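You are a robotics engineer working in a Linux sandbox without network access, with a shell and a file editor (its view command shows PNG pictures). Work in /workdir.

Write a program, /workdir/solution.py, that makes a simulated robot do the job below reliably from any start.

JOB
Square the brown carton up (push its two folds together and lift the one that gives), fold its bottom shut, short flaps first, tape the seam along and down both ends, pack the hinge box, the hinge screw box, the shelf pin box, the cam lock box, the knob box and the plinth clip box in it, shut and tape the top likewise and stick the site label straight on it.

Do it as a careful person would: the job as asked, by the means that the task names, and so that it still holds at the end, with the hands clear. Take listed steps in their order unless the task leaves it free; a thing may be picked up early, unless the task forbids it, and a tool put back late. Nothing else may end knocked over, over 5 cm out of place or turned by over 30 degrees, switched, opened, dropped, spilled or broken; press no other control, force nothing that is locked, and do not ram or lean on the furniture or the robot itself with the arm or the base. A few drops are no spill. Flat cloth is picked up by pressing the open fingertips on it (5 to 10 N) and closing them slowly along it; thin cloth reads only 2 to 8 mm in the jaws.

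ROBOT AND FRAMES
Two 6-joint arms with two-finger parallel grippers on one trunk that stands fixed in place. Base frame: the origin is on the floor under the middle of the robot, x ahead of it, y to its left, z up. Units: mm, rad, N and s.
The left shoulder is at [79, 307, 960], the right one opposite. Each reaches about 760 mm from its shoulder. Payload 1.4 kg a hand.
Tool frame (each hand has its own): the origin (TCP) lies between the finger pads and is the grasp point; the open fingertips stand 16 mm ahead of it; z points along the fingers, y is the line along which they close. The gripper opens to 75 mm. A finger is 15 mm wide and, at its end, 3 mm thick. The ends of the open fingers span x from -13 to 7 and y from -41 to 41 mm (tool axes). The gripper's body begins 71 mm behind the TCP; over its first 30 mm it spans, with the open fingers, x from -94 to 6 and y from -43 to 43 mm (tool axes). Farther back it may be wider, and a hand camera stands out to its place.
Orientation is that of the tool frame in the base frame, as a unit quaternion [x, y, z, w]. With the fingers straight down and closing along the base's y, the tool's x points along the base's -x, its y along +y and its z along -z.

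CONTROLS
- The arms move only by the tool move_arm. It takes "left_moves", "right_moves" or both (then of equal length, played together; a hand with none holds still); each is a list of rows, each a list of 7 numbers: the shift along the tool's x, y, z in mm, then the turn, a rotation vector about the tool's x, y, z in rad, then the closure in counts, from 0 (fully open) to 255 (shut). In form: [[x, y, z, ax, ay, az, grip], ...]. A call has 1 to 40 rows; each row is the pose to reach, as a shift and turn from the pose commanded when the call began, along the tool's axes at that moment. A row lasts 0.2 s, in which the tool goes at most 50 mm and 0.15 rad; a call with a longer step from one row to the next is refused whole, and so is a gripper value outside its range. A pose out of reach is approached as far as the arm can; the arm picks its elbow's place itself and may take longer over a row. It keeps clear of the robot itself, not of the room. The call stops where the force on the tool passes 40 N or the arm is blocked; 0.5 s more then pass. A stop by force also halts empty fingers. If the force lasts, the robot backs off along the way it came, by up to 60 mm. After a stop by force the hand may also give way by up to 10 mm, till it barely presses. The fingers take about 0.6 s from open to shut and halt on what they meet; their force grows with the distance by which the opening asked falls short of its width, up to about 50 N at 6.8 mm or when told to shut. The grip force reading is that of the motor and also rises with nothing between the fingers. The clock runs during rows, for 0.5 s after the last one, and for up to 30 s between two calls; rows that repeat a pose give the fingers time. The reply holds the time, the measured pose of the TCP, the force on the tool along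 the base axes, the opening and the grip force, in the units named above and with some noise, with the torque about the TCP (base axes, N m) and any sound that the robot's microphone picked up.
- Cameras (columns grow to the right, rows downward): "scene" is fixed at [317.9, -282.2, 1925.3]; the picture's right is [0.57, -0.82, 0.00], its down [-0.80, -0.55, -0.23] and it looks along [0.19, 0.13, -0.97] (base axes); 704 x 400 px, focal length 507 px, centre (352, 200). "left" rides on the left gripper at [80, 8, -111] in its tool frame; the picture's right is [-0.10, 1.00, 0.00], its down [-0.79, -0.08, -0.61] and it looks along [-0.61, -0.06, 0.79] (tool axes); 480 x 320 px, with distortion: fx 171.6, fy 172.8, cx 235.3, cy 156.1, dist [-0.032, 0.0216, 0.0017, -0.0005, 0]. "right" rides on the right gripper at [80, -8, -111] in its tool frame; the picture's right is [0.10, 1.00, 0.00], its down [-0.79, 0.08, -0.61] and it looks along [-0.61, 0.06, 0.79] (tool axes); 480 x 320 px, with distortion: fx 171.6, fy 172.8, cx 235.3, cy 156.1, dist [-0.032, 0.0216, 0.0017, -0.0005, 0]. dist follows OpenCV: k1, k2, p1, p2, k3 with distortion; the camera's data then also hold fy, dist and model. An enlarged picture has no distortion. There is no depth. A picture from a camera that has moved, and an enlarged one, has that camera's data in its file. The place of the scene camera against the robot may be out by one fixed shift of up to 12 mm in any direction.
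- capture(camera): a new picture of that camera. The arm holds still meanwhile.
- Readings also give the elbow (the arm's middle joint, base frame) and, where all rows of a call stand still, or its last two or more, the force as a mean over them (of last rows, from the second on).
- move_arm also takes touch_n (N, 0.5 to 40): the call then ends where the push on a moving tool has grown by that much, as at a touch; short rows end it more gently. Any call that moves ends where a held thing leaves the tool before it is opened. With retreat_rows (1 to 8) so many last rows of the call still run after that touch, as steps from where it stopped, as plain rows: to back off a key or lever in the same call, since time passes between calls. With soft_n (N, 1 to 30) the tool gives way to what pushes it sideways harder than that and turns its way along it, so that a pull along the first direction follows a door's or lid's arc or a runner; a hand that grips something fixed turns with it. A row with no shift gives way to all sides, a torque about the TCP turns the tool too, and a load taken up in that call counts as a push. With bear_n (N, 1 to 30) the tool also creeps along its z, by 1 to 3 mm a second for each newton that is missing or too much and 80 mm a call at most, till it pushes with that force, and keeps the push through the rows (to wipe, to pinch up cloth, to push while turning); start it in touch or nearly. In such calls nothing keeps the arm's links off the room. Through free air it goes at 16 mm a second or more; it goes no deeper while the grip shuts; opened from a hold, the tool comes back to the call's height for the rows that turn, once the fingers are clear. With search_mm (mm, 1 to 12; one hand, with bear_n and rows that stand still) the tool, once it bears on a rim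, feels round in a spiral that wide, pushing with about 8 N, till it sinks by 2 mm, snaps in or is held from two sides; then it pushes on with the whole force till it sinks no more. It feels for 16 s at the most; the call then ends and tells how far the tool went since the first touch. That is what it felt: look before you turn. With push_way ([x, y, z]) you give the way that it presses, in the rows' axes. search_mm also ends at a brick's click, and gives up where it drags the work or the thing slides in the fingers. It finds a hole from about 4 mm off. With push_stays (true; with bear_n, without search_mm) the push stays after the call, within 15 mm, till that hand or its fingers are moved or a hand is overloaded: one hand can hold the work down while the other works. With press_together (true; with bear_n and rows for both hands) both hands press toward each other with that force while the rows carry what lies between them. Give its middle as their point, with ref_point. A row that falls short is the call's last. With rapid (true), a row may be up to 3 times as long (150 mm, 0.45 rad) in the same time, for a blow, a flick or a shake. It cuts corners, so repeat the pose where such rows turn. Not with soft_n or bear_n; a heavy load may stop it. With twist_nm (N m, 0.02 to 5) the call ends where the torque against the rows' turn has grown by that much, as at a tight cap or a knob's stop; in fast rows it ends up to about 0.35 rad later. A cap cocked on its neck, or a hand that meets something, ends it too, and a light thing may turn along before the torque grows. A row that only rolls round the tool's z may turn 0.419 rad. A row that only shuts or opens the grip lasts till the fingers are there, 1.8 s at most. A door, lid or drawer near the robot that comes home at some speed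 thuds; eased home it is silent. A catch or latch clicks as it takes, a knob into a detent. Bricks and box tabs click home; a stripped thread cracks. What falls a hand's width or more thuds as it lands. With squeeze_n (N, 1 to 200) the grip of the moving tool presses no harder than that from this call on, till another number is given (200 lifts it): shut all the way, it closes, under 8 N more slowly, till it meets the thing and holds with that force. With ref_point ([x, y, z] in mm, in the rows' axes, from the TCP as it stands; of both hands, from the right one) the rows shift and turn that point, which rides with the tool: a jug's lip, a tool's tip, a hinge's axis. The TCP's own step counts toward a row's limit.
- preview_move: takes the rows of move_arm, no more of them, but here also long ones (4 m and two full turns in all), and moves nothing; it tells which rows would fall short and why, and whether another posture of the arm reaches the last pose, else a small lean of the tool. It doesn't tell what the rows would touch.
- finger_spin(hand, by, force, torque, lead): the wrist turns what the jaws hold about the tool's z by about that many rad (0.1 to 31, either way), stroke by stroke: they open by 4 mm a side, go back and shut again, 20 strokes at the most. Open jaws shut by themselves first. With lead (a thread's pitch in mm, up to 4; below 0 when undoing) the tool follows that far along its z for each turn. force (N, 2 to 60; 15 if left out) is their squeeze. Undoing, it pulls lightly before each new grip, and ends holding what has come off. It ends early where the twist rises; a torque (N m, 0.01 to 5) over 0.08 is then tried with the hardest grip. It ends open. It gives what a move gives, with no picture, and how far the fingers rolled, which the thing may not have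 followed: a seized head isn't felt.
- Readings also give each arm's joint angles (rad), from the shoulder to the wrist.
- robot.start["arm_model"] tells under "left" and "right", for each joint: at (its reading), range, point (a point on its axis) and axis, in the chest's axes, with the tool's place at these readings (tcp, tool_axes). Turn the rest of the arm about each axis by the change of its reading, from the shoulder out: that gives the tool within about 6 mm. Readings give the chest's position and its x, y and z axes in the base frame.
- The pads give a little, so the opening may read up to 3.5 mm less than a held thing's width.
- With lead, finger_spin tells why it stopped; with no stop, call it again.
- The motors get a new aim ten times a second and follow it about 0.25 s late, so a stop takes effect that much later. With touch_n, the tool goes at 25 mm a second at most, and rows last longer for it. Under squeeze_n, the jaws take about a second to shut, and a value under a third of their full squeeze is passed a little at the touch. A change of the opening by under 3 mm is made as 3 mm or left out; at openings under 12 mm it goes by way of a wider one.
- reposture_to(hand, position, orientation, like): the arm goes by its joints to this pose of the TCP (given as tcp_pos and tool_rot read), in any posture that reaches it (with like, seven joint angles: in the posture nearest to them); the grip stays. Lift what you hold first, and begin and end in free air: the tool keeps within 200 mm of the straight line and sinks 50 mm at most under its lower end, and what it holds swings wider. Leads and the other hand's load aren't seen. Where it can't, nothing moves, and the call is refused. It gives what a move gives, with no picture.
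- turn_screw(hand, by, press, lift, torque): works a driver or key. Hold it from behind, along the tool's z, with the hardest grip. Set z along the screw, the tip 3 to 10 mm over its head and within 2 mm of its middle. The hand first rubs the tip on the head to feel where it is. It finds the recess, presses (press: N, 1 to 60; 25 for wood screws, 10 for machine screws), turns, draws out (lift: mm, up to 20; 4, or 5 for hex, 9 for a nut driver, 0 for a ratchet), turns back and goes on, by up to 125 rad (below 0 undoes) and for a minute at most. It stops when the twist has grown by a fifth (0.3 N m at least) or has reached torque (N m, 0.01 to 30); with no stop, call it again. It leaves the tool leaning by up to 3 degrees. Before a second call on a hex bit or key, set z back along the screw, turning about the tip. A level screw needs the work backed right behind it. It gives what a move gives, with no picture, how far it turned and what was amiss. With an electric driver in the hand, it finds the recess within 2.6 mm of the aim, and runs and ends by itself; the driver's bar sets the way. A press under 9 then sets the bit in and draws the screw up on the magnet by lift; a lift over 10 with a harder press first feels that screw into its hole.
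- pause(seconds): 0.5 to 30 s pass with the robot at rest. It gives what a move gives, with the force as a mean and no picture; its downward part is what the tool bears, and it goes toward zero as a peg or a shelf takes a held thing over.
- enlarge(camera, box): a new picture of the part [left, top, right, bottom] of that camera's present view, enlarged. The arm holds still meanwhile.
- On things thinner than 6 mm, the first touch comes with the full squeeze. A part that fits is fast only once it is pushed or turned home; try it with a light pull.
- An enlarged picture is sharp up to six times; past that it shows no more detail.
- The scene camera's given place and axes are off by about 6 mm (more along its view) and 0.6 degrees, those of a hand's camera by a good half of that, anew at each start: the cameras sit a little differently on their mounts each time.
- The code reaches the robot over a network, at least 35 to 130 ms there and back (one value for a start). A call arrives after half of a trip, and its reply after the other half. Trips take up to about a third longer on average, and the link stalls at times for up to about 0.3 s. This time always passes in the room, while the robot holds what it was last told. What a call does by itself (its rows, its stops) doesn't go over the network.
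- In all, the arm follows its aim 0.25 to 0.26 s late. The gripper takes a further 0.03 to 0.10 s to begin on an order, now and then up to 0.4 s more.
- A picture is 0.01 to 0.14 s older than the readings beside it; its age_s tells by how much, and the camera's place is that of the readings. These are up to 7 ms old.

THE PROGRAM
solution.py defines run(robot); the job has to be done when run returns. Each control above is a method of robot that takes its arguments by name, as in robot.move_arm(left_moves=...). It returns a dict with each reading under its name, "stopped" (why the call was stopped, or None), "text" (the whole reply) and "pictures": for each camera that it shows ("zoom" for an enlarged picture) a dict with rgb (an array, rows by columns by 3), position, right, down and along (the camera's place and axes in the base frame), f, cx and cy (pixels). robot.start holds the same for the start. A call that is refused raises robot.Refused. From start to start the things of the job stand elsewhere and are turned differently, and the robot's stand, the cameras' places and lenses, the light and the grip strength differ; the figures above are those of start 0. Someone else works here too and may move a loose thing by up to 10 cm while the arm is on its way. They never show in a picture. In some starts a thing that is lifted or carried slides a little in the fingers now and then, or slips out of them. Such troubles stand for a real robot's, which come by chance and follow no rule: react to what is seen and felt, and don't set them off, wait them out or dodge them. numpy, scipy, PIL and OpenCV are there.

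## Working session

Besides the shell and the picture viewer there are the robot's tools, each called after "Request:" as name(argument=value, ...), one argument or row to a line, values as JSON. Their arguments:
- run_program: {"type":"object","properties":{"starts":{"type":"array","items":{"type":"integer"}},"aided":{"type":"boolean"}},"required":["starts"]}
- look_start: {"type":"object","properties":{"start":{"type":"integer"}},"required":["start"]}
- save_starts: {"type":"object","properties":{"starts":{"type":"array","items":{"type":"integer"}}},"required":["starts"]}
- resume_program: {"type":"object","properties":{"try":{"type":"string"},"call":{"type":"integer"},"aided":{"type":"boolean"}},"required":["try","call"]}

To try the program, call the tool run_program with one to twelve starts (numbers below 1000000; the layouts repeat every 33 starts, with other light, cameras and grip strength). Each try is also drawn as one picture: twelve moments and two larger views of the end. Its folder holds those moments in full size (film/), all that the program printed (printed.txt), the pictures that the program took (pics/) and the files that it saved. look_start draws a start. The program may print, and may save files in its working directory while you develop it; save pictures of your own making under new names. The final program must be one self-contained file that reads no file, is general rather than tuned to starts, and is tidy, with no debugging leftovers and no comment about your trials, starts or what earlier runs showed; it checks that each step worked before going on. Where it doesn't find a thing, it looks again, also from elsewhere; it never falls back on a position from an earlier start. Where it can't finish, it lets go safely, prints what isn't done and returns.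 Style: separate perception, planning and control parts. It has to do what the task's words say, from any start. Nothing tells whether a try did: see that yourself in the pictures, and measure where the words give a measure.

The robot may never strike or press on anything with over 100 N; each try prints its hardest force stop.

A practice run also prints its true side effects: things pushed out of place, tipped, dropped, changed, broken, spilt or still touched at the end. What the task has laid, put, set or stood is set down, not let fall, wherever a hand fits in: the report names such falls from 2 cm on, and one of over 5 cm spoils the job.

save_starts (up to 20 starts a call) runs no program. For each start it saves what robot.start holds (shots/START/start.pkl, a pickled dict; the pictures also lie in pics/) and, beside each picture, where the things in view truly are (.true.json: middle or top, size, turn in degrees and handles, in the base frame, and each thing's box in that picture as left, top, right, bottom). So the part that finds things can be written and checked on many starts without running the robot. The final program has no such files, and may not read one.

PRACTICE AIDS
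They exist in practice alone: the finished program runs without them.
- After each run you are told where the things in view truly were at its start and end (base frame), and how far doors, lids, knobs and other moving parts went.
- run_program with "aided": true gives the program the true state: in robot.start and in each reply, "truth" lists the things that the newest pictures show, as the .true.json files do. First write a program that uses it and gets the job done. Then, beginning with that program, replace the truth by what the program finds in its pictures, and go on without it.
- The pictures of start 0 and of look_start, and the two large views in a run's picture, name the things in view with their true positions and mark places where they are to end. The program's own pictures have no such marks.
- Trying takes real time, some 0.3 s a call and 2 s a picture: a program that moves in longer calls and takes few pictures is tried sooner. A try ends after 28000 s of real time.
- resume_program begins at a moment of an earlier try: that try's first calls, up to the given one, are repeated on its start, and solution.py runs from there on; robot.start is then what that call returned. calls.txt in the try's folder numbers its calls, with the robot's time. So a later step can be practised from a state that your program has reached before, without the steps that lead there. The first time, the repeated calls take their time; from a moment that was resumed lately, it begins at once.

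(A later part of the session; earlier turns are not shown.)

```bash
cd /workdir; ls; ls dev; wc -l dev/*.py; cat runs/121_start95/log.txt | head -120
```

```text
__pycache__
callpics.py
dev
dev_bak1
dev_bak2
dev_bak3
dev_bak4
dev_bak5
dev_bak6
dev_bak7
dev_bak8
dev_bak9
dev_old
ends.py
montage.py
pics
runs
scenes.py
shots
solution.py
start0
a_geometry.py
b_arm.py
build.py
c_space.py
d_vision.py
devtools.py
dry.py
e_things.py
ed.py
exp
f_calibration.py
g_moves.py
h_planner.py
l.sh
l2.sh
lay_check.py
layouts.pkl
looks.py
m.sh
m_rig.py
mklay.py
mkw.py
n_lookout.py
off.py
p1.py
p2.py
p3.py
p_skills.py
q1.py
q2.py
q3.py
q4.py
q5.py
q6.py
q7.py
s1.py
show.sh
sy.sh
synth.py
t.py
t2.py
t3.py
t4.py
t5.py
unused.py
worlds.pkl
z_job.py
   140 dev/a_geometry.py
   143 dev/b_arm.py
    10 dev/build.py
   163 dev/c_space.py
   222 dev/d_vision.py
   114 dev/devtools.py
    36 dev/dry.py
   482 dev/e_things.py
     9 dev/ed.py
    95 dev/f_calibration.py
   650 dev/g_moves.py
   353 dev/h_planner.py
    22 dev/lay_check.py
    32 dev/looks.py
   206 dev/m_rig.py
    29 dev/mklay.py
    12 dev/mkw.py
   210 dev/n_lookout.py
    63 dev/off.py
    13 dev/p1.py
    19 dev/p2.py
    10 dev/p3.py
   681 dev/p_skills.py
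    15 dev/q1.py
    13 dev/q2.py
    18 dev/q3.py
    20 dev/q4.py
     8 dev/q5.py
    19 dev/q6.py
    11 dev/q7.py
    37 dev/s1.py
    41 dev/synth.py
    18 dev/t.py
    20 dev/t2.py
    31 dev/t3.py
    18 dev/t4.py
    14 dev/t5.py
    22 dev/unused.py
    96 dev/z_job.py
  4115 total

[62]  saw hinge box by ssrls [0.54, 0.98] at 267,33/83 moved -2,1/7.8
[62]  saw hinge screw box by sllsl [0.49, 0.93] at 271,164/22 moved 3,2/-7.8
[62]  saw shelf pin box by sslrl [0.59, 0.94] at 410,4/79 moved 2,-1/3.6
[62]  saw cam lock box by lssll [0.51, 0.87] at 380,157/15 moved -1,-1/-0.3
[62]  saw knob box by rslrl [0.4, 0.86] at 303,-54/11 moved -15,-9/-94.2
[62]  saw plinth clip box by sslsl [0.52, 0.91] at 496,140/44 moved 2,0/-1.3
== checkpoint 01 call 63 t100 -> square
plan GunCarry(75 0) 1.00
[66]  saw tape gun by sr [0.47, 0.91] at 428,-638/-1 moved 0,0/1.0
[69] lifted | r tip 368,-657,773 lag -15,8,-20 push 0,0,1 g21.8
[74]  saw tape gun by sr [0.47, 0.93] at 430,-668/0 moved 2,1/0.3
plan Slide(80 20 -40 0) 1.00 Slide(70 10 0 0) 1.00
[79]  saw carton by srl [0.64, 0.74] at 426,-343/31 moved 0,0/-0.1 spread 3 flaps 0,0,0,0
   !! 80 left hand out of reach: row 8 (row 8: the arm would meet the robot's body; short by 9.0 mm and 0.017 rad)
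TROUBLE 80 left hand out of reach, approached as far as the arm can: row 8 (row 8: the arm would meet the robot's body; short by 9.0 mm and 0.017 rad)
    truth: carton 378,-272,742 yaw -59.0 tilt 0, bw 178, lw 2
   !! 83 left hand out of reach: row 3 (row 3: the arm would meet the robot's body; short by 13.0 mm and 0.0 rad)
[87]  saw carton by srl [0.62, 0.76] at 426,-342/31 moved 0,1/-0.1 spread 2 flaps 0,0,0,0
[87]  saw carton by srl [0.62, 0.76] at 426,-342/31 moved 0,1/-0.2 spread 2 flaps 0,0,0,0
[87]  saw carton by srl [0.36, 0.48] at 424,-343/30 moved 0,-5/-0.7 spread 8 flaps 0,0,0,0
[87]  saw carton by srl [0.22, 0.32] at 390,-338/31 moved -26,-12/-0.5 spread 43 flaps 0,0,0,0
[87]  saw carton by srl [0.19, 0.26] at 411,-317/31 moved 10,-15/-0.2 spread 52 flaps 0,0,0,0
[87]  saw carton by srl [0.2, 0.18, np.float64(1.7)] at 396,-293/31 moved 14,-22/-0.1 spread 74 flaps 0,0,0,0
plan Slide(80 20 -40 0) 1.00 Slide(70 10 0 0) 1.00
[93]  saw carton by srl [0.64, 0.85] at 426,-343/31 moved 0,-1/0.0 spread 3 flaps 0,0,0,0
   !! 94 left hand out of reach: row 8 (row 8: the arm would meet the robot's body; short by 3.0 mm and 0.0 rad)
TROUBLE 94 left hand out of reach, approached as far as the arm can: row 8 (row 8: the arm would meet the robot's body; short by 3.0 mm and 0.0 rad)
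    truth: carton 378,-271,742 yaw -59.0 tilt 0, bw 178, lw 2
   !! 97 left hand out of reach: row 3 (row 3: the arm would meet the robot's body; short by 15.0 mm and 0.0 rad)
[101]  saw carton by srl [0.63, 0.74] at 426,-342/31 moved 0,1/-0.1 spread 2 flaps 0,0,0,0
[101]  saw carton by srl [0.62, 0.74] at 426,-342/31 moved 0,1/-0.1 spread 2 flaps 0,0,0,0
[101]  saw carton by srl [0.36, 0.51] at 426,-342/31 moved 3,-3/-0.2 spread 3 flaps 0,0,0,0
[101]  saw carton by srl [0.22, 0.31] at 415,-323/31 moved -1,3/0.1 spread 43 flaps 0,0,0,0
[101]  saw carton by srl [0.19, 0.22] at 396,-292/31 moved -5,10/-0.1 spread 75 flaps 0,0,0,0
[101]  saw carton by srl [0.21, 0.2, np.float64(1.7)] at 396,-291/31 moved 13,-21/0.0 spread 75 flaps 0,0,0,0
plan Slide(80 20 -40 0) 1.00 Slide(80 10 -40 0) 1.00
[107]  saw carton by srl [0.65, 0.78] at 425,-342/31 moved -1,0/0.0 spread 3 flaps 0,1,0,-1
   !! 108 left hand out of reach: row 8 (row 8: the arm would meet the robot's body; short by 11.0 mm and 0.035 rad)
TROUBLE 108 left hand out of reach, approached as far as the arm can: row 8 (row 8: the arm would meet the robot's body; short by 11.0 mm and 0.035 rad)
    truth: carton 378,-271,742 yaw -59.0 tilt 0, bw 178, lw 2
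   !! 111 left hand out of reach: row 3 (row 3: the arm would meet the robot's body; short by 15.0 mm and 0.0 rad)
[115]  saw carton by srl [0.67, 0.75] at 426,-342/31 moved 1,0/-0.1 spread 2 flaps 0,1,0,-1
[115]  saw carton by srl [0.67, 0.75] at 426,-342/31 moved 1,0/-0.1 spread 2 flaps 0,1,0,-1
[115]  saw carton by srl [0.39, 0.76] at 426,-342/31 moved 3,-4/-0.1 spread 2 flaps 0,1,0,-1
[115]  saw carton by srl [0.26, 0.26] at 415,-323/31 moved 0,2/0.1 spread 42 flaps 0,1,0,-1
[115]  saw carton by srl [0.21, 0.3] at 382,-334/31 moved -19,-34/-0.2 spread 50 flaps 0,1,0,-1
[115]  saw carton by srl [0.21, 0.18] at 382,-268/30 moved 0,1/-0.5 spread 93 flaps 1,1,0,-1
plan Slide(80 20 -40 0) 1.00 Slide(80 10 -40 0) 1.00
[121]  saw carton by srl [0.65, 0.77] at 425,-342/31 moved -1,0/-0.0 spread 3 flaps 0,1,0,-1
   !! 122 left hand out of reach: row 8 (row 8: the arm would meet the robot's body; short by 8.0 mm and 0.017 rad)
TROUBLE 122 left hand out of reach, approached as far as the arm can: row 8 (row 8: the arm would meet the robot's body; short by 8.0 mm and 0.017 rad)
    truth: carton 378,-271,742 yaw -60.0 tilt 0, bw 178, lw 2
   !! 125 left hand out of reach: row 3 (row 3: the arm would meet the robot's body; short by 15.0 mm and 0.0 rad)
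[129]  saw carton by srl [0.67, 0.72] at 426,-342/31 moved 1,0/-0.0 spread 2 flaps 0,1,0,-1
[129]  saw carton by srl [0.66, 0.73] at 426,-342/31 moved 0,0/-0.0 spread 2 flaps 0,1,0,-1
[129]  saw carton by srl [0.39, 0.74] at 426,-342/31 moved 3,-4/-0.1 spread 2 flaps 0,1,0,-1
[129]  saw carton by srl [0.25, 0.29] at 415,-324/31 moved -1,2/-0.1 spread 42 flaps 0,1,0,-1
[129]  saw carton by srl [0.21, 0.28] at 414,-322/31 moved 14,-22/0.0 spread 44 flaps 0,1,0,-1
[129]  saw carton by srl [0.21, 0.18] at 382,-268/30 moved 0,2/-0.8 spread 93 flaps 1,1,0,-1
plan Slide(80 20 -40 0) 1.00 Slide(80 10 -40 0) 1.00
[135]  saw carton by srl [0.65, 0.81] at 425,-343/31 moved -1,0/-0.1 spread 3 flaps 0,1,0,-1
   !! 136 left hand out of reach: row 8 (row 8: the arm would meet the robot's body; short by 3.0 mm and 0.0 rad)
TROUBLE 136 left hand out of reach, approached as far as the arm can: row 8 (row 8: the arm would meet the robot's body; short by 3.0 mm and 0.0 rad)
    truth: carton 378,-270,742 yaw -60.0 tilt 0, bw 178, lw 2
   !! 139 left hand out of reach: row 3 (row 3: the arm would meet the robot's body; short by 14.0 mm and 0.0 rad)
[143]  saw carton by srl [0.68, 0.72] at 426,-342/31 moved 1,1/-0.0 spread 2 flaps 0,1,0,-1
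[143]  saw carton by srl [0.67, 0.72] at 426,-342/31 moved 1,1/-0.0 spread 2 flaps 0,1,0,-1
[143]  saw carton by srl [0.38, 0.74] at 426,-342/31 moved 3,-4/-0.0 spread 2 flaps 0,1,0,-1
[143]  saw carton by srl [0.25, 0.31] at 391,-339/31 moved -25,-13/-0.1 spread 41 flaps 0,1,0,-1
[143]  saw carton by srl [0.21, 0.29] at 382,-334/31 moved -19,-34/-0.1 spread 50 flaps 0,1,0,-1
[143]  saw carton by srl [0.21, 0.18] at 382,-268/30 moved 0,1/-0.5 spread 92 flaps 1,1,0,-1
plan Slide(80 20 -40 0) 1.00 Slide(80 10 -40 0) 1.00
[149]  saw carton by srl [0.65, 0.8] at 425,-342/31 moved -1,0/-0.1 spread 3 flaps 0,1,0,-1
   !! 150 left hand out of reach: row 8 (row 8: the arm would meet the robot's body; short by 3.0 mm and 0.0 rad)
TROUBLE 150 left hand out of reach, approached as far as the arm can: row 8 (row 8: the arm would meet the robot's body; short by 3.0 mm and 0.0 rad)
    truth: carton 378,-270,742 yaw -60.0 tilt 0, bw 178, lw 2
   !! 153 left hand out of reach: row 3 (row 3: the arm would meet the robot's body; short by 14.0 mm and 0.0 rad)
[157]  saw carton by srl [0.68, 0.73] at 426,-342/31 moved 1,0/0.1 spread 2 flaps 0,1,0,-1
[157]  saw carton by srl [0.67, 0.73] at 426,-342/31 moved 1,0/0.1 spread 2 flaps 0,1,0,-1
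[157]  saw carton by srl [0.38, 0.74] at 426,-342/31 moved 3,-4/0.0 spread 2 flaps 0,1,0,-1
[157]  saw carton by srl [0.24, 0.33] at 390,-338/30 moved -25,-13/-0.1 spread 42 flaps 0,1,0,-1
[157]  saw carton by srl [0.21, 0.3] at 381,-334/31 moved -19,-34/-0.0 spread 50 flaps 0,1,0,-1
[157]  saw carton by srl [0.21, 0.18] at 382,-268/30 moved 0,1/-0.8 spread 93 flaps 1,1,0,-1
plan Slide(80 20 -40 0) 1.00 Slide(80 10 -40 0) 1.00
[163]  saw carton by srl [0.65, 0.79] at 425,-342/31 moved -1,0/-0.1 spread 3 flaps 0,1,0,-2
[169]  saw carton by srl [0.68, 0.86] at 431,-346/6 moved 5,-5/-1.5 spread 3 flaps 0,1,0,-2
    truth: carton 418,-263,742 yaw -83.0 tilt 0, bw 178, lw 2
plan Fork(72) 0.86 Anchor(85 22) 0.86
[174]  saw carton by srl [0.66, 0.86] at 431,-346/6 moved 0,0/-0.1 spread 3 flaps 0,1,0,-1
   flat 402.74 [  -9.2 -273.1    8.9] [ -2.6 129.5  -2.7]
   span 16.16
[191]  saw carton by srl [0.39, 0.78] at 431,-303/6 moved 4,12/-0.4 spread 91 flaps 0,1,0,-2
    truth: carton 426,-305,742 yaw -84.0 tilt 0, bw 90, lw 90, rw 90
== checkpoint 02 call 192 t283 -> stand_up
plan StandUp(45 65 90) 1.00
[196]  saw carton by srl [0.41, 0.78] at 431,-303/6 moved 0,0/0.1 spread 91 flaps 0,1,-2,-4
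[205]  saw carton by srl [0.32, 0.74] at 459,-290/20 moved 4,-5/-0.6 spread 87 flaps -1,-2,-1,1
[205]  saw carton by srl [0.3, 0.31] at 447,-300/17 moved 16,2/11.1 spread 85 flaps 0,1,-1,-12
    truth: carton 371,-318,876 yaw -70.0 tilt 90, bw 93, lw 87
== checkpoint 03 call 206 t306 -> park_gun
plan GunCarry(75 0) 1.00
[210]  saw tape gun by srl [0.44, 0.91] at 430,-668/0 moved -1,0/0.2
[213] lifted | r tip 373,-687,773 lag -12,8,-22 push 0,0,1 g21.8
[219]  saw tape gun by srl [0.55, 0.89] at 378,-598/35 moved -2,-3/0.5
== checkpoint 04 call 220 t322 -> straighten
== checkpoint 05 call 221 t324 -> bend_short_flaps
plan RightFlap(61) 1.00 LeftFlap(35 -85) 1.00
[226]  saw carton by srl [0.33, 0.83] at 460,-290/21 moved 0,0/0.5 spread 87 flaps -1,-1,-1,1
plan Straddle(66) 1.00
[229] bent | r tip 483,-371,959 lag 6,-10,18 push -1,2,-2 g2.8
[230] right flap | l tip 418,-179,898 lag -3,6,-6 push 2,-3,-1 g0.0 | r tip 470,-341,908 lag 20,-7,20 push -1,1,-6 g49.6
    truth: carton 367,-324,876 yaw -72.0 tilt 90, bw 92, lw 88, rbf 113
[232] braced | l tip 420,-180,900 lag -1,5,-4 push 1,-2,-1 g0.0 | r tip 489,-395,887 lag 8,3,17 push 0,0,-5 g51.8
    truth: carton 369,-327,876 yaw -72.0 tilt 90, bw 92, lw 88, rbf 127
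[235] left flap | l tip 440,-243,892 lag 18,-29,61 push 0,0,-6 g0.0 | r tip 487,-398,880 lag 4,6,11 push 0,-1,-3 g51.8
    truth: carton 369,-328,876 yaw -71.0 tilt 90, bw 92, lbf 125, lw 88, rbf 131, rw 88
   !! 238 stopped in row 8 (right hand): the held thing left the tool
[238] squeezed | r tip 487,-404,874 lag 0,0,0 push 0,0,0 g15.1
    truth: carton 365,-316,882 yaw -72.0 tilt 90, bw 93, lbf 69, lw 87, rbf 169, rw 87
```

```bash
cd /workdir/dev; cat a_geometry.py b_arm.py c_space.py
```

```text
"""Squares up a flat carton, folds and tapes its bottom, packs six boxes, tapes the top and labels it.

Perception fits the outlines of known shapes to the pictures and calibrates arms and cameras on them.
Planning suits each manoeuvre to the arms' reach and the room on the table, and finds free ways.
Control plays the manoeuvres, checks each by sight, feel or sound, and repeats what did not work.
"""

import collections
import contextlib
import copy
import functools
import itertools
import math
import re

import cv2
import numpy as np
from scipy import ndimage, spatial
from scipy.spatial.transform import Rotation

# ======================================================================================
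# Geometry (mm, rad)
# ======================================================================================

EX, EY, EZ = np.eye(3)
SIDES = ("left", "right")
DEG = math.pi / 180
OPEN, SHUT = 75.0, 0.0
TIP, TIP_CORNER, NO_FORCE = np.array([(0, 0, 16), (7, 0, 16), (0, 0, 0)], float)


class Trouble(Exception):
    """A step that could not be done or did not work."""


class Barred(Trouble):
    """A hand has no free way to where it should go."""


def vec(*values):
    return np.array(values, float)


def unit(v):
    v = np.asarray(v, float)
    return v / np.linalg.norm(v)


def turn(axis, angle):
    """Rotation matrix for an angle about an axis."""
    return spun(unit(axis) * angle)


def spun(vector):
    """Rotation matrix for a rotation vector."""
    return cv2.Rodrigues(np.asarray(vector, float))[0]


def rotvec(matrix):
    return Rotation.from_matrix(matrix).as_rotvec()


def wrap(angle, period=2 * math.pi):
    return (angle + period / 2) % period - period / 2


def other(side):
    return "left" if side == "right" else "right"


class Pose:
    """A rigid frame: origin p and axes R (columns)."""

    def __init__(self, p=(0, 0, 0), R=np.eye(3)):
        self.p = np.array(p, float)
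        self.R = np.array(R, float)

    @staticmethod
    def flat(x, y, z, yaw):
        return Pose((x, y, z), turn(EZ, yaw))

    @staticmethod
    def aimed(p, z, x):
        """Frame at p with the given z axis and its x axis as near to x as may be."""
        z = unit(z)
        x = unit(np.asarray(x, float) - z * np.dot(x, z))
        return Pose(p, np.column_stack([x, np.cross(z, x), z]))

    def __matmul__(self, thing):
        if isinstance(thing, Pose):
            return Pose(self.p + self.R @ thing.p, self.R @ thing.R)
        return np.asarray(thing, float) @ self.R.T + self.p

    def inv(self):
        return Pose(-self.R.T @ self.p, self.R.T)

    def moved(self, shift):
        """Shifted along the axes of the parent frame."""
        return Pose(self.p + np.asarray(shift, float), self.R)

    def stepped(self, shift):
        """Shifted along its own axes."""
        return Pose(self @ shift, self.R)

    def swung(self, point, axis, angle):
        """Turned about a line of the parent frame."""
        R = turn(axis, angle)
        return Pose(point + R @ (self.p - point), R @ self.R)

    def toward(self, goal, share):
        step = spun(rotvec(self.R.T @ goal.R) * share)
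        return Pose(self.p + (goal.p - self.p) * share, self.R @ step)

    def gap(self, goal):
        """Distance and angle to another frame."""
        return np.linalg.norm(goal.p - self.p), np.linalg.norm(rotvec(self.R.T @ goal.R))

    @property
    def yaw(self):
        return math.atan2(self.R[1, 0], self.R[0, 0])


def facing(point, heading, pitch, roll=0.0, lean=0.0, part=(0, 0, 0)):
    """The pose that brings a part of a hand to a point; the angles are in degrees.

    At pitch 90 the fingers point down, at roll 0 the camera is underneath, and the lean is a last
    turn about the x axis.
    """
    level = Pose.aimed(point, EX, -EZ).R @ turn(EZ, roll * DEG)
    axes = turn(EX, lean * DEG) @ turn(EZ, heading * DEG) @ turn(EY, pitch * DEG) @ level
    return Pose(point, axes).stepped(np.negative(part))


def ring(radius, count=12):
    angles = np.arange(count) * 2 * math.pi / count
    return radius * np.column_stack([np.cos(angles), np.sin(angles), np.zeros(count)])


def cuboid(low, high):
    return np.array(list(itertools.product(*zip(low, high))), float)


# A waypoint of a hand: its pose, its opening, and the force that a part of it exerts there.
Step = collections.namedtuple("Step", "pose opening force part", defaults=(None, NO_FORCE, TIP))

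# What a hand carries, in its tool frame: balls that cover it, its weight and its centre of mass.
Load = collections.namedtuple("Load", "balls weight balance", defaults=(np.zeros((0, 4)), 0.0, TIP))


class Arm:
    """An arm's kinematics, with the errors by which the real arm differs from its readings.

    The joints are swing, shoulder, elbow, pitch, yaw and roll. The errors are a small turn and
    shift of each joint's frame and of the camera's seat; the joints also sag and have some play.
    """

    SHOULDER_OUT, UPPER_ARM, FOREARM, FOREARM_RISE, WRIST_LINK = 20.0, 264.0, 245.0, 60.0, 74.0
    LINKS = np.array([(0, 0, 0), (SHOULDER_OUT, 0, 0), (0, 0, UPPER_ARM), (FOREARM, 0, FOREARM_RISE),
                      (WRIST_LINK, 0, 0), (0, 0, 0)])
    AXES = np.array([EZ, EY, EY, EY, EZ, EX])
    WRIST_TO_TCP = vec(44.0, 0.0, 166.3)
    TOOL = Pose.aimed((0, 0, 0), EX, -EZ).stepped(WRIST_TO_TCP)
    LOW = vec(-2.58, -1.535, 0.035, -1.535, -1.535, -2.059)
    HIGH = vec(2.58, 2.059, 3.054, 1.535, 1.535, 2.059)
    USUAL = vec(0.0, 0.2, 1.9, 0.4, 0.0, 0.0)
    STIFFNESS = vec(80, 80, 80, 10, 10, 10) * 1000.0
    SAG, PLAY = vec(0, 0.3, 0, 1.1, 0, 0) * DEG / 300, vec(0, 0.1, 0.25, 0.2, 0.25, 0.15) * DEG
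    ERROR_SPREAD = np.ravel(np.repeat((DEG, 1), 3) * np.array([
        (0.3, 0.7, 0.5, 7, 3, 2), (0.1, 0.4, 0.1, 0.5, 0.5, 3), (0.1, 0.3, 0.1, 0.5, 0.5, 1),
        (0.1, 2.0, 0.1, 1.5, 0.5, 0.5), (0.2, 0.6, 2.0, 1.5, 0.5, 0.5), (2.5, 0.3, 0.8, 3, 0.5, 0.5),
        (0.25, 0.25, 0.25, 3, 2.5, 2.5)]))

    def __init__(self, side):
        self.side = side
        self.base = vec(60, 300 if side == "left" else -300, 960)
        self.errors = np.zeros(len(self.ERROR_SPREAD))
        self.offsets = np.zeros(6)

    def set_errors(self, errors):
        self.errors = errors
        self.offsets = self.joints(self.real_chain(self.USUAL)[1]) - self.USUAL

    def joints(self, tool):
        """The joint angles of the ideal arm for a tool pose; None if it is too far."""
        wrist = tool @ -self.WRIST_TO_TCP - self.base
        swing = math.atan2(wrist[1], wrist[0])
        c, s = math.cos(swing), math.sin(swing)
        local = np.array([[c, s, 0], [-s, c, 0], [0, 0, 1]]) @ tool.R
        yaw = math.asin(max(-1.0, min(1.0, local[1, 2])))
        pitch = math.atan2(-local[2, 2], local[0, 2])
        up = vec(math.sin(pitch), 0, math.cos(pitch))
        roll = math.atan2(up @ local[:, 1], -up @ local[:, 0])
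        out = math.hypot(wrist[0], wrist[1]) - self.SHOULDER_OUT - self.WRIST_LINK * math.cos(pitch)
        high = wrist[2] + self.WRIST_LINK * math.sin(pitch)
        fore, reach = math.hypot(self.FOREARM, self.FOREARM_RISE), math.hypot(out, high)
        cos_bend = (reach ** 2 - self.UPPER_ARM ** 2 - fore ** 2) / (2 * self.UPPER_ARM * fore)
        if abs(cos_bend) >= 1:
            return None
        bend = math.acos(cos_bend)
        shoulder = math.atan2(out, high) - math.atan2(fore * math.sin(bend), self.UPPER_ARM + fore * cos_bend)
        elbow = bend + math.atan2(self.FOREARM_RISE, self.FOREARM)
        return vec(swing, shoulder, elbow, pitch - shoulder - elbow + math.pi / 2, yaw, roll)

    def room(self, tool):
        """How far (rad) the tightest joint is from its end; below zero if the pose can't be had."""
        q = self.joints(tool)
        if q is None:
            return -1.0
        read = q - self.offsets
        stretch = min(q[2], read[2]) - math.atan2(self.FOREARM_RISE, self.FOREARM) - 0.25
        return min((read - self.LOW).min(), (self.HIGH - read).min(), stretch, math.pi / 2 - 0.03 - abs(q[4]))

    def chain(self, q, errors=None):
        """The frames of the six joints, and the tool's pose."""
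        frame, frames = Pose(self.base), []
        for k, angle in enumerate(q - vec(0, 0, math.pi / 2, 0, 0, 0)):
            link = Pose(self.LINKS[k], spun(self.AXES[k] * angle))
            frame = frame @ (link if errors is None else displaced(link, errors[6 * k:6 * k + 6]))
            frames.append(frame)
        return frames, frame @ self.TOOL

    def lines(self, frames):
        """A point and the direction of each joint's axis."""
        return np.array([f.p for f in frames]), np.array([f.R @ axis for f, axis in zip(frames, self.AXES)])

    def real_chain(self, q):
        frames, tool = self.chain(q)
        points, axes = self.lines(frames)
        levers = -np.cross(axes, tool @ (-40, 0, -110) - points)[:, 2]
        return self.chain(q + self.SAG * levers + self.PLAY * np.tanh(levers / 10), self.errors)

    def real(self, read):
        """Where the tool is when it is read at this pose."""
        q = self.joints(read)
        return read if q is None else self.real_chain(q)[1]

    def reading(self, tool):
        """The pose to command so that the tool really gets to this one."""
        read = self.chain(self.joints(tool) - self.offsets)[1]
        for _ in range(2):
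            read = tool @ self.real(read).inv() @ read
        return read

    def camera(self, read, told):
        """The real pose of the hand's camera, and the twist of it that each error makes."""
        frames, tool = self.real_chain(self.joints(read))
        camera = tool @ displaced(read.inv() @ told, self.errors[36:])
        pairs = zip(frames + [camera], [Pose()] + frames[:-1] + [tool])
        return camera, np.vstack([frame_twists(Pose(frame.p, parent.R)) for frame, parent in pairs])

    def levers(self, tool, part):
        """The torque on each joint for a unit force of a part of the hand along each axis."""
        points, axes = self.lines(self.chain(self.joints(tool))[0])
        return np.cross(axes, tool @ part - points)

    def burden(self, tool, load):
        """The torque with which each joint bears a load."""
        return self.levers(tool, load.balance)[:, 2] * load.weight

    def aim(self, step, load):
        """The pose to aim at so that the soft arm, with its load, stands at the step and exerts its force."""
        q = self.joints(step.pose)
        if q is None or not (load.weight or np.any(step.force)):
            return step.pose
        torques = self.levers(step.pose, step.part) @ step.force + self.burden(step.pose, load)
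        return self.chain(q + torques / self.STIFFNESS)[1]

    def push(self, tool, aim, part, load):
        """The force that a part of the hand exerts when the arm is held off its aim like this."""
        torques = (self.joints(aim) - self.joints(tool)) * self.STIFFNESS - self.burden(tool, load)
        trust = vec(1, 1, 1, 4, 4, 4)
        return np.linalg.lstsq(self.levers(tool, part) * trust[:, None], torques * trust, rcond=None)[0]


def frame_twists(frame):
    """Unit turns about a frame's axes and unit shifts along them, as twists about the origin."""
    axes = frame.R.T
    return np.block([[axes, np.cross(frame.p, axes)], [np.zeros((3, 3)), axes]])


def displaced(frame, error):
    """A frame turned about its origin and shifted by six small values along its parent's axes."""
    return Pose(frame.p + error[3:], spun(error[:3]) @ frame.R)


# ======================================================================================
# Planning: room for the arms, and ways through it
# ======================================================================================

class Block:
    """An obstacle in the shape of a box."""

    def __init__(self, frame, low, high):
        self.pose, self.half = frame.stepped(np.add(low, high) / 2), np.subtract(high, low) / 2


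FINGER_BALLS = np.array([(4, 13, 3), (-4, 13, 3), (3, -3, 4), (-22, -3, 4), (0, -22, 7), (-38, -22, 7),
                         (-4, -46, 12), (-35, -48, 14), (-60, -48, 13), (-84, -52, 11)], float)
HAND_BALLS = np.array([(-44, 0, -90, 32), (-44, 0, -125, 32), (-12, 24, -74, 19), (-12, -24, -74, 19),
                       (-77, 24, -74, 19), (-77, -24, -74, 19), (-80, 0, -88, 16),
                       (10, 0, -112, 12), (45, 0, -112, 12), (80, 0, -112, 21)], float)


def hand_balls(gap):
    """Balls (x, y, z, radius) that cover a hand, in its tool frame; the fingertips come first."""
    x, z, radius = np.repeat(FINGER_BALLS, 2, axis=0).T
    y = (gap / 2 + radius) * np.tile([1, -1], len(FINGER_BALLS))
    return np.vstack([np.column_stack([x, y, z, radius]), HAND_BALLS])


def placed(pose, balls):
    return np.column_stack([pose @ balls[:, :3], balls[:, 3]])


LINK_BALLS = ((1, np.array([(0, 0, 180, 44), (0, 0, 264, 50)])),
              (2, np.array([(40, 20, 58, 42), (40, -20, 58, 42), (95, 0, 52, 52), (145, 0, 55, 46), (195, 0, 58, 42),
                            (245, 0, 60, 45)])),
              (3, np.array([(74, 0, 0, 40), (74, 0, 65, 42)])))


def arm_balls(arm, q, hand):
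    """Balls that cover an arm and what its hand is made of or holds, in the base frame."""
    frames, tool = arm.chain(q)
    return np.vstack([placed(tool, hand)] + [placed(frames[joint], balls) for joint, balls in LINK_BALLS])


def arm_parts(arm, q, tool, gap):
    """Groups of balls whose hulls hide what lies behind an arm; the fingers and the palm come first."""
    frames, hand = arm.chain(q)[0], placed(tool, hand_balls(gap))
    upper, fore, wrist = (placed(frames[joint], balls) for joint, balls in LINK_BALLS)
    return [hand[0:20:2], hand[1:20:2], hand[12:27], hand[27:], np.vstack([hand[20:22], wrist[:1]]),
            np.vstack([wrist, fore[-1:]]), np.vstack([fore, upper[-1:]]), np.vstack([upper, (*arm.base, 55)])]


def balls_at(points, radius):
    return np.column_stack([points, np.full(len(points), radius)])


class Obstacles:
    """Blocks and balls to keep clear of."""

    def __init__(self, blocks, balls=None):
        self.axes = np.array([block.pose.R for block in blocks])
        self.shifts = np.array([[block.pose.p @ block.pose.R] for block in blocks])
        self.halves, self.balls = np.array([[block.half] for block in blocks]), balls

    def gaps(self, balls):
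        """The distance of each ball from the nearest obstacle."""
        beyond = np.abs(balls[:, :3] @ self.axes - self.shifts) - self.halves
        gaps = (np.linalg.norm(np.maximum(beyond, 0), axis=-1) + np.minimum(beyond.max(-1), 0)).min(0)
        if self.balls is not None:
            gaps = np.minimum(gaps, (spatial.distance.cdist(balls[:, :3], self.balls[:, :3]) - self.balls[:, 3]).min(1))
        return gaps - balls[:, 3]


def plan_way(arm, start, goal, hand, obstacles, margin):
    """Tool poses along a free way by the joints; near its ends it may be as tight as they are."""
    ends = [arm.joints(start), arm.joints(goal)]
    if ends[0] is None or ends[1] is None:
        return None
    end_balls = [arm_balls(arm, q, hand) for q in ends]
    end_gaps = [obstacles.gaps(balls) for balls in end_balls]

    def steps(a, b):
        return np.linspace(a, b, 2 + int(np.abs((b - a) * vec(1, 1, 0.9, 0.6, 0.5, 0.4)).max() / 0.04))[1:]

    def free(q):
        balls = arm_balls(arm, q, hand)
        near_ends = [gaps.min() - 2 + 0.1 * np.abs(balls - near).max() for gaps, near in zip(end_gaps, end_balls)]
        return obstacles.gaps(balls).min() >= min(margin, *near_ends)

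    def open_between(a, b):
        line = steps(a, b)
        return all(free(line[k]) for k in sorted(range(len(line)), key=lambda k: k % 4))

    def candidates():
        """Poses to go by: first those that turn a long load about its far end, then higher ones, then any."""
        far_end = max(hand[:, :3], key=lambda centre: math.hypot(*centre[:2]))
        if math.hypot(*far_end[:2]) > 150:
            for pivot, share in itertools.product((0.7 * far_end, far_end), (0.5, 0.3, 0.7)):
                yield start.stepped(pivot).toward(goal.stepped(pivot), share).stepped(-pivot)
        for rise in (60, 130, 220):
            for pose in (start, goal):
                yield pose.moved(EZ * rise)
                yield pose.stepped((0, 0, -0.6 * rise)).moved(EZ * 0.5 * rise)
        chance = np.random.default_rng(0)
        for _ in range(500):
            pose = start.toward(goal, np.clip(chance.uniform(-0.3, 1.3), 0, 1))
            spread = chance.uniform(0.2, 1)
            shift = (chance.normal(0, 110, 3) + EZ * chance.uniform(0, 300)) * spread
            yield Pose(pose.p + shift, spun(chance.normal(0, 0.5 * spread, 3)) @ pose.R)

    def search():
        if open_between(*ends):
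            return ends
        trees = [[[ends[0]]], [[ends[1]]]]
        for pose in candidates():
            if arm.room(pose) < 0.03 or not free(arm.joints(pose)):
                continue
            q, joined = arm.joints(pose), []
            for tree in trees:
                nearest = sorted(tree[1:], key=lambda branch: np.abs(branch[-1] - q).max())[:3]
                branch = next((b for b in tree[:1] + nearest if open_between(b[-1], q)), None)
                if branch is not None:
                    tree.append(branch + [q])
                    joined.append(branch)
            if len(joined) == 2:
                return joined[0] + [q] + joined[1][::-1]
        return None

    corners = search()
    if corners is None:
        return None
    return [arm.chain(q)[1] for a, b in zip(corners, corners[1:]) for q in steps(a, b)]


def wanted_gaps(balls):
    return np.clip(0.6 * balls[:, 3], 6, 25)


def ease(arm, steps, obstacles, load=Load()):
    """How comfortable these steps are: 1 with good room at the joints and round the arm, 0 with none."""
    score = 1.0
    for step in steps:
        score = min(score, arm.room(step.pose) / (12 * DEG))
        if score < 0:
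            return score - 1
    for step in steps:
        balls = arm_balls(arm, arm.joints(step.pose), np.vstack([hand_balls(step.opening), load.balls]))
        room = (obstacles.gaps(balls) / wanted_gaps(balls)).min()
        score = min(score, room, arm.room(arm.aim(step, load)) / (6 * DEG))
        if score < -1:
            return -1.0
    return score


def choose(options, ease_of, cost):
    """The option that is easiest, less its cost; and its ease."""
    best, best_value, best_ease = None, -math.inf, -math.inf
    for option in sorted(options, key=cost):
        if 1 - cost(option) <= best_value:
            break
        found = ease_of(option)
        if found - cost(option) > best_value:
            best, best_value, best_ease = option, found - cost(option), found
    return best, best_ease
```

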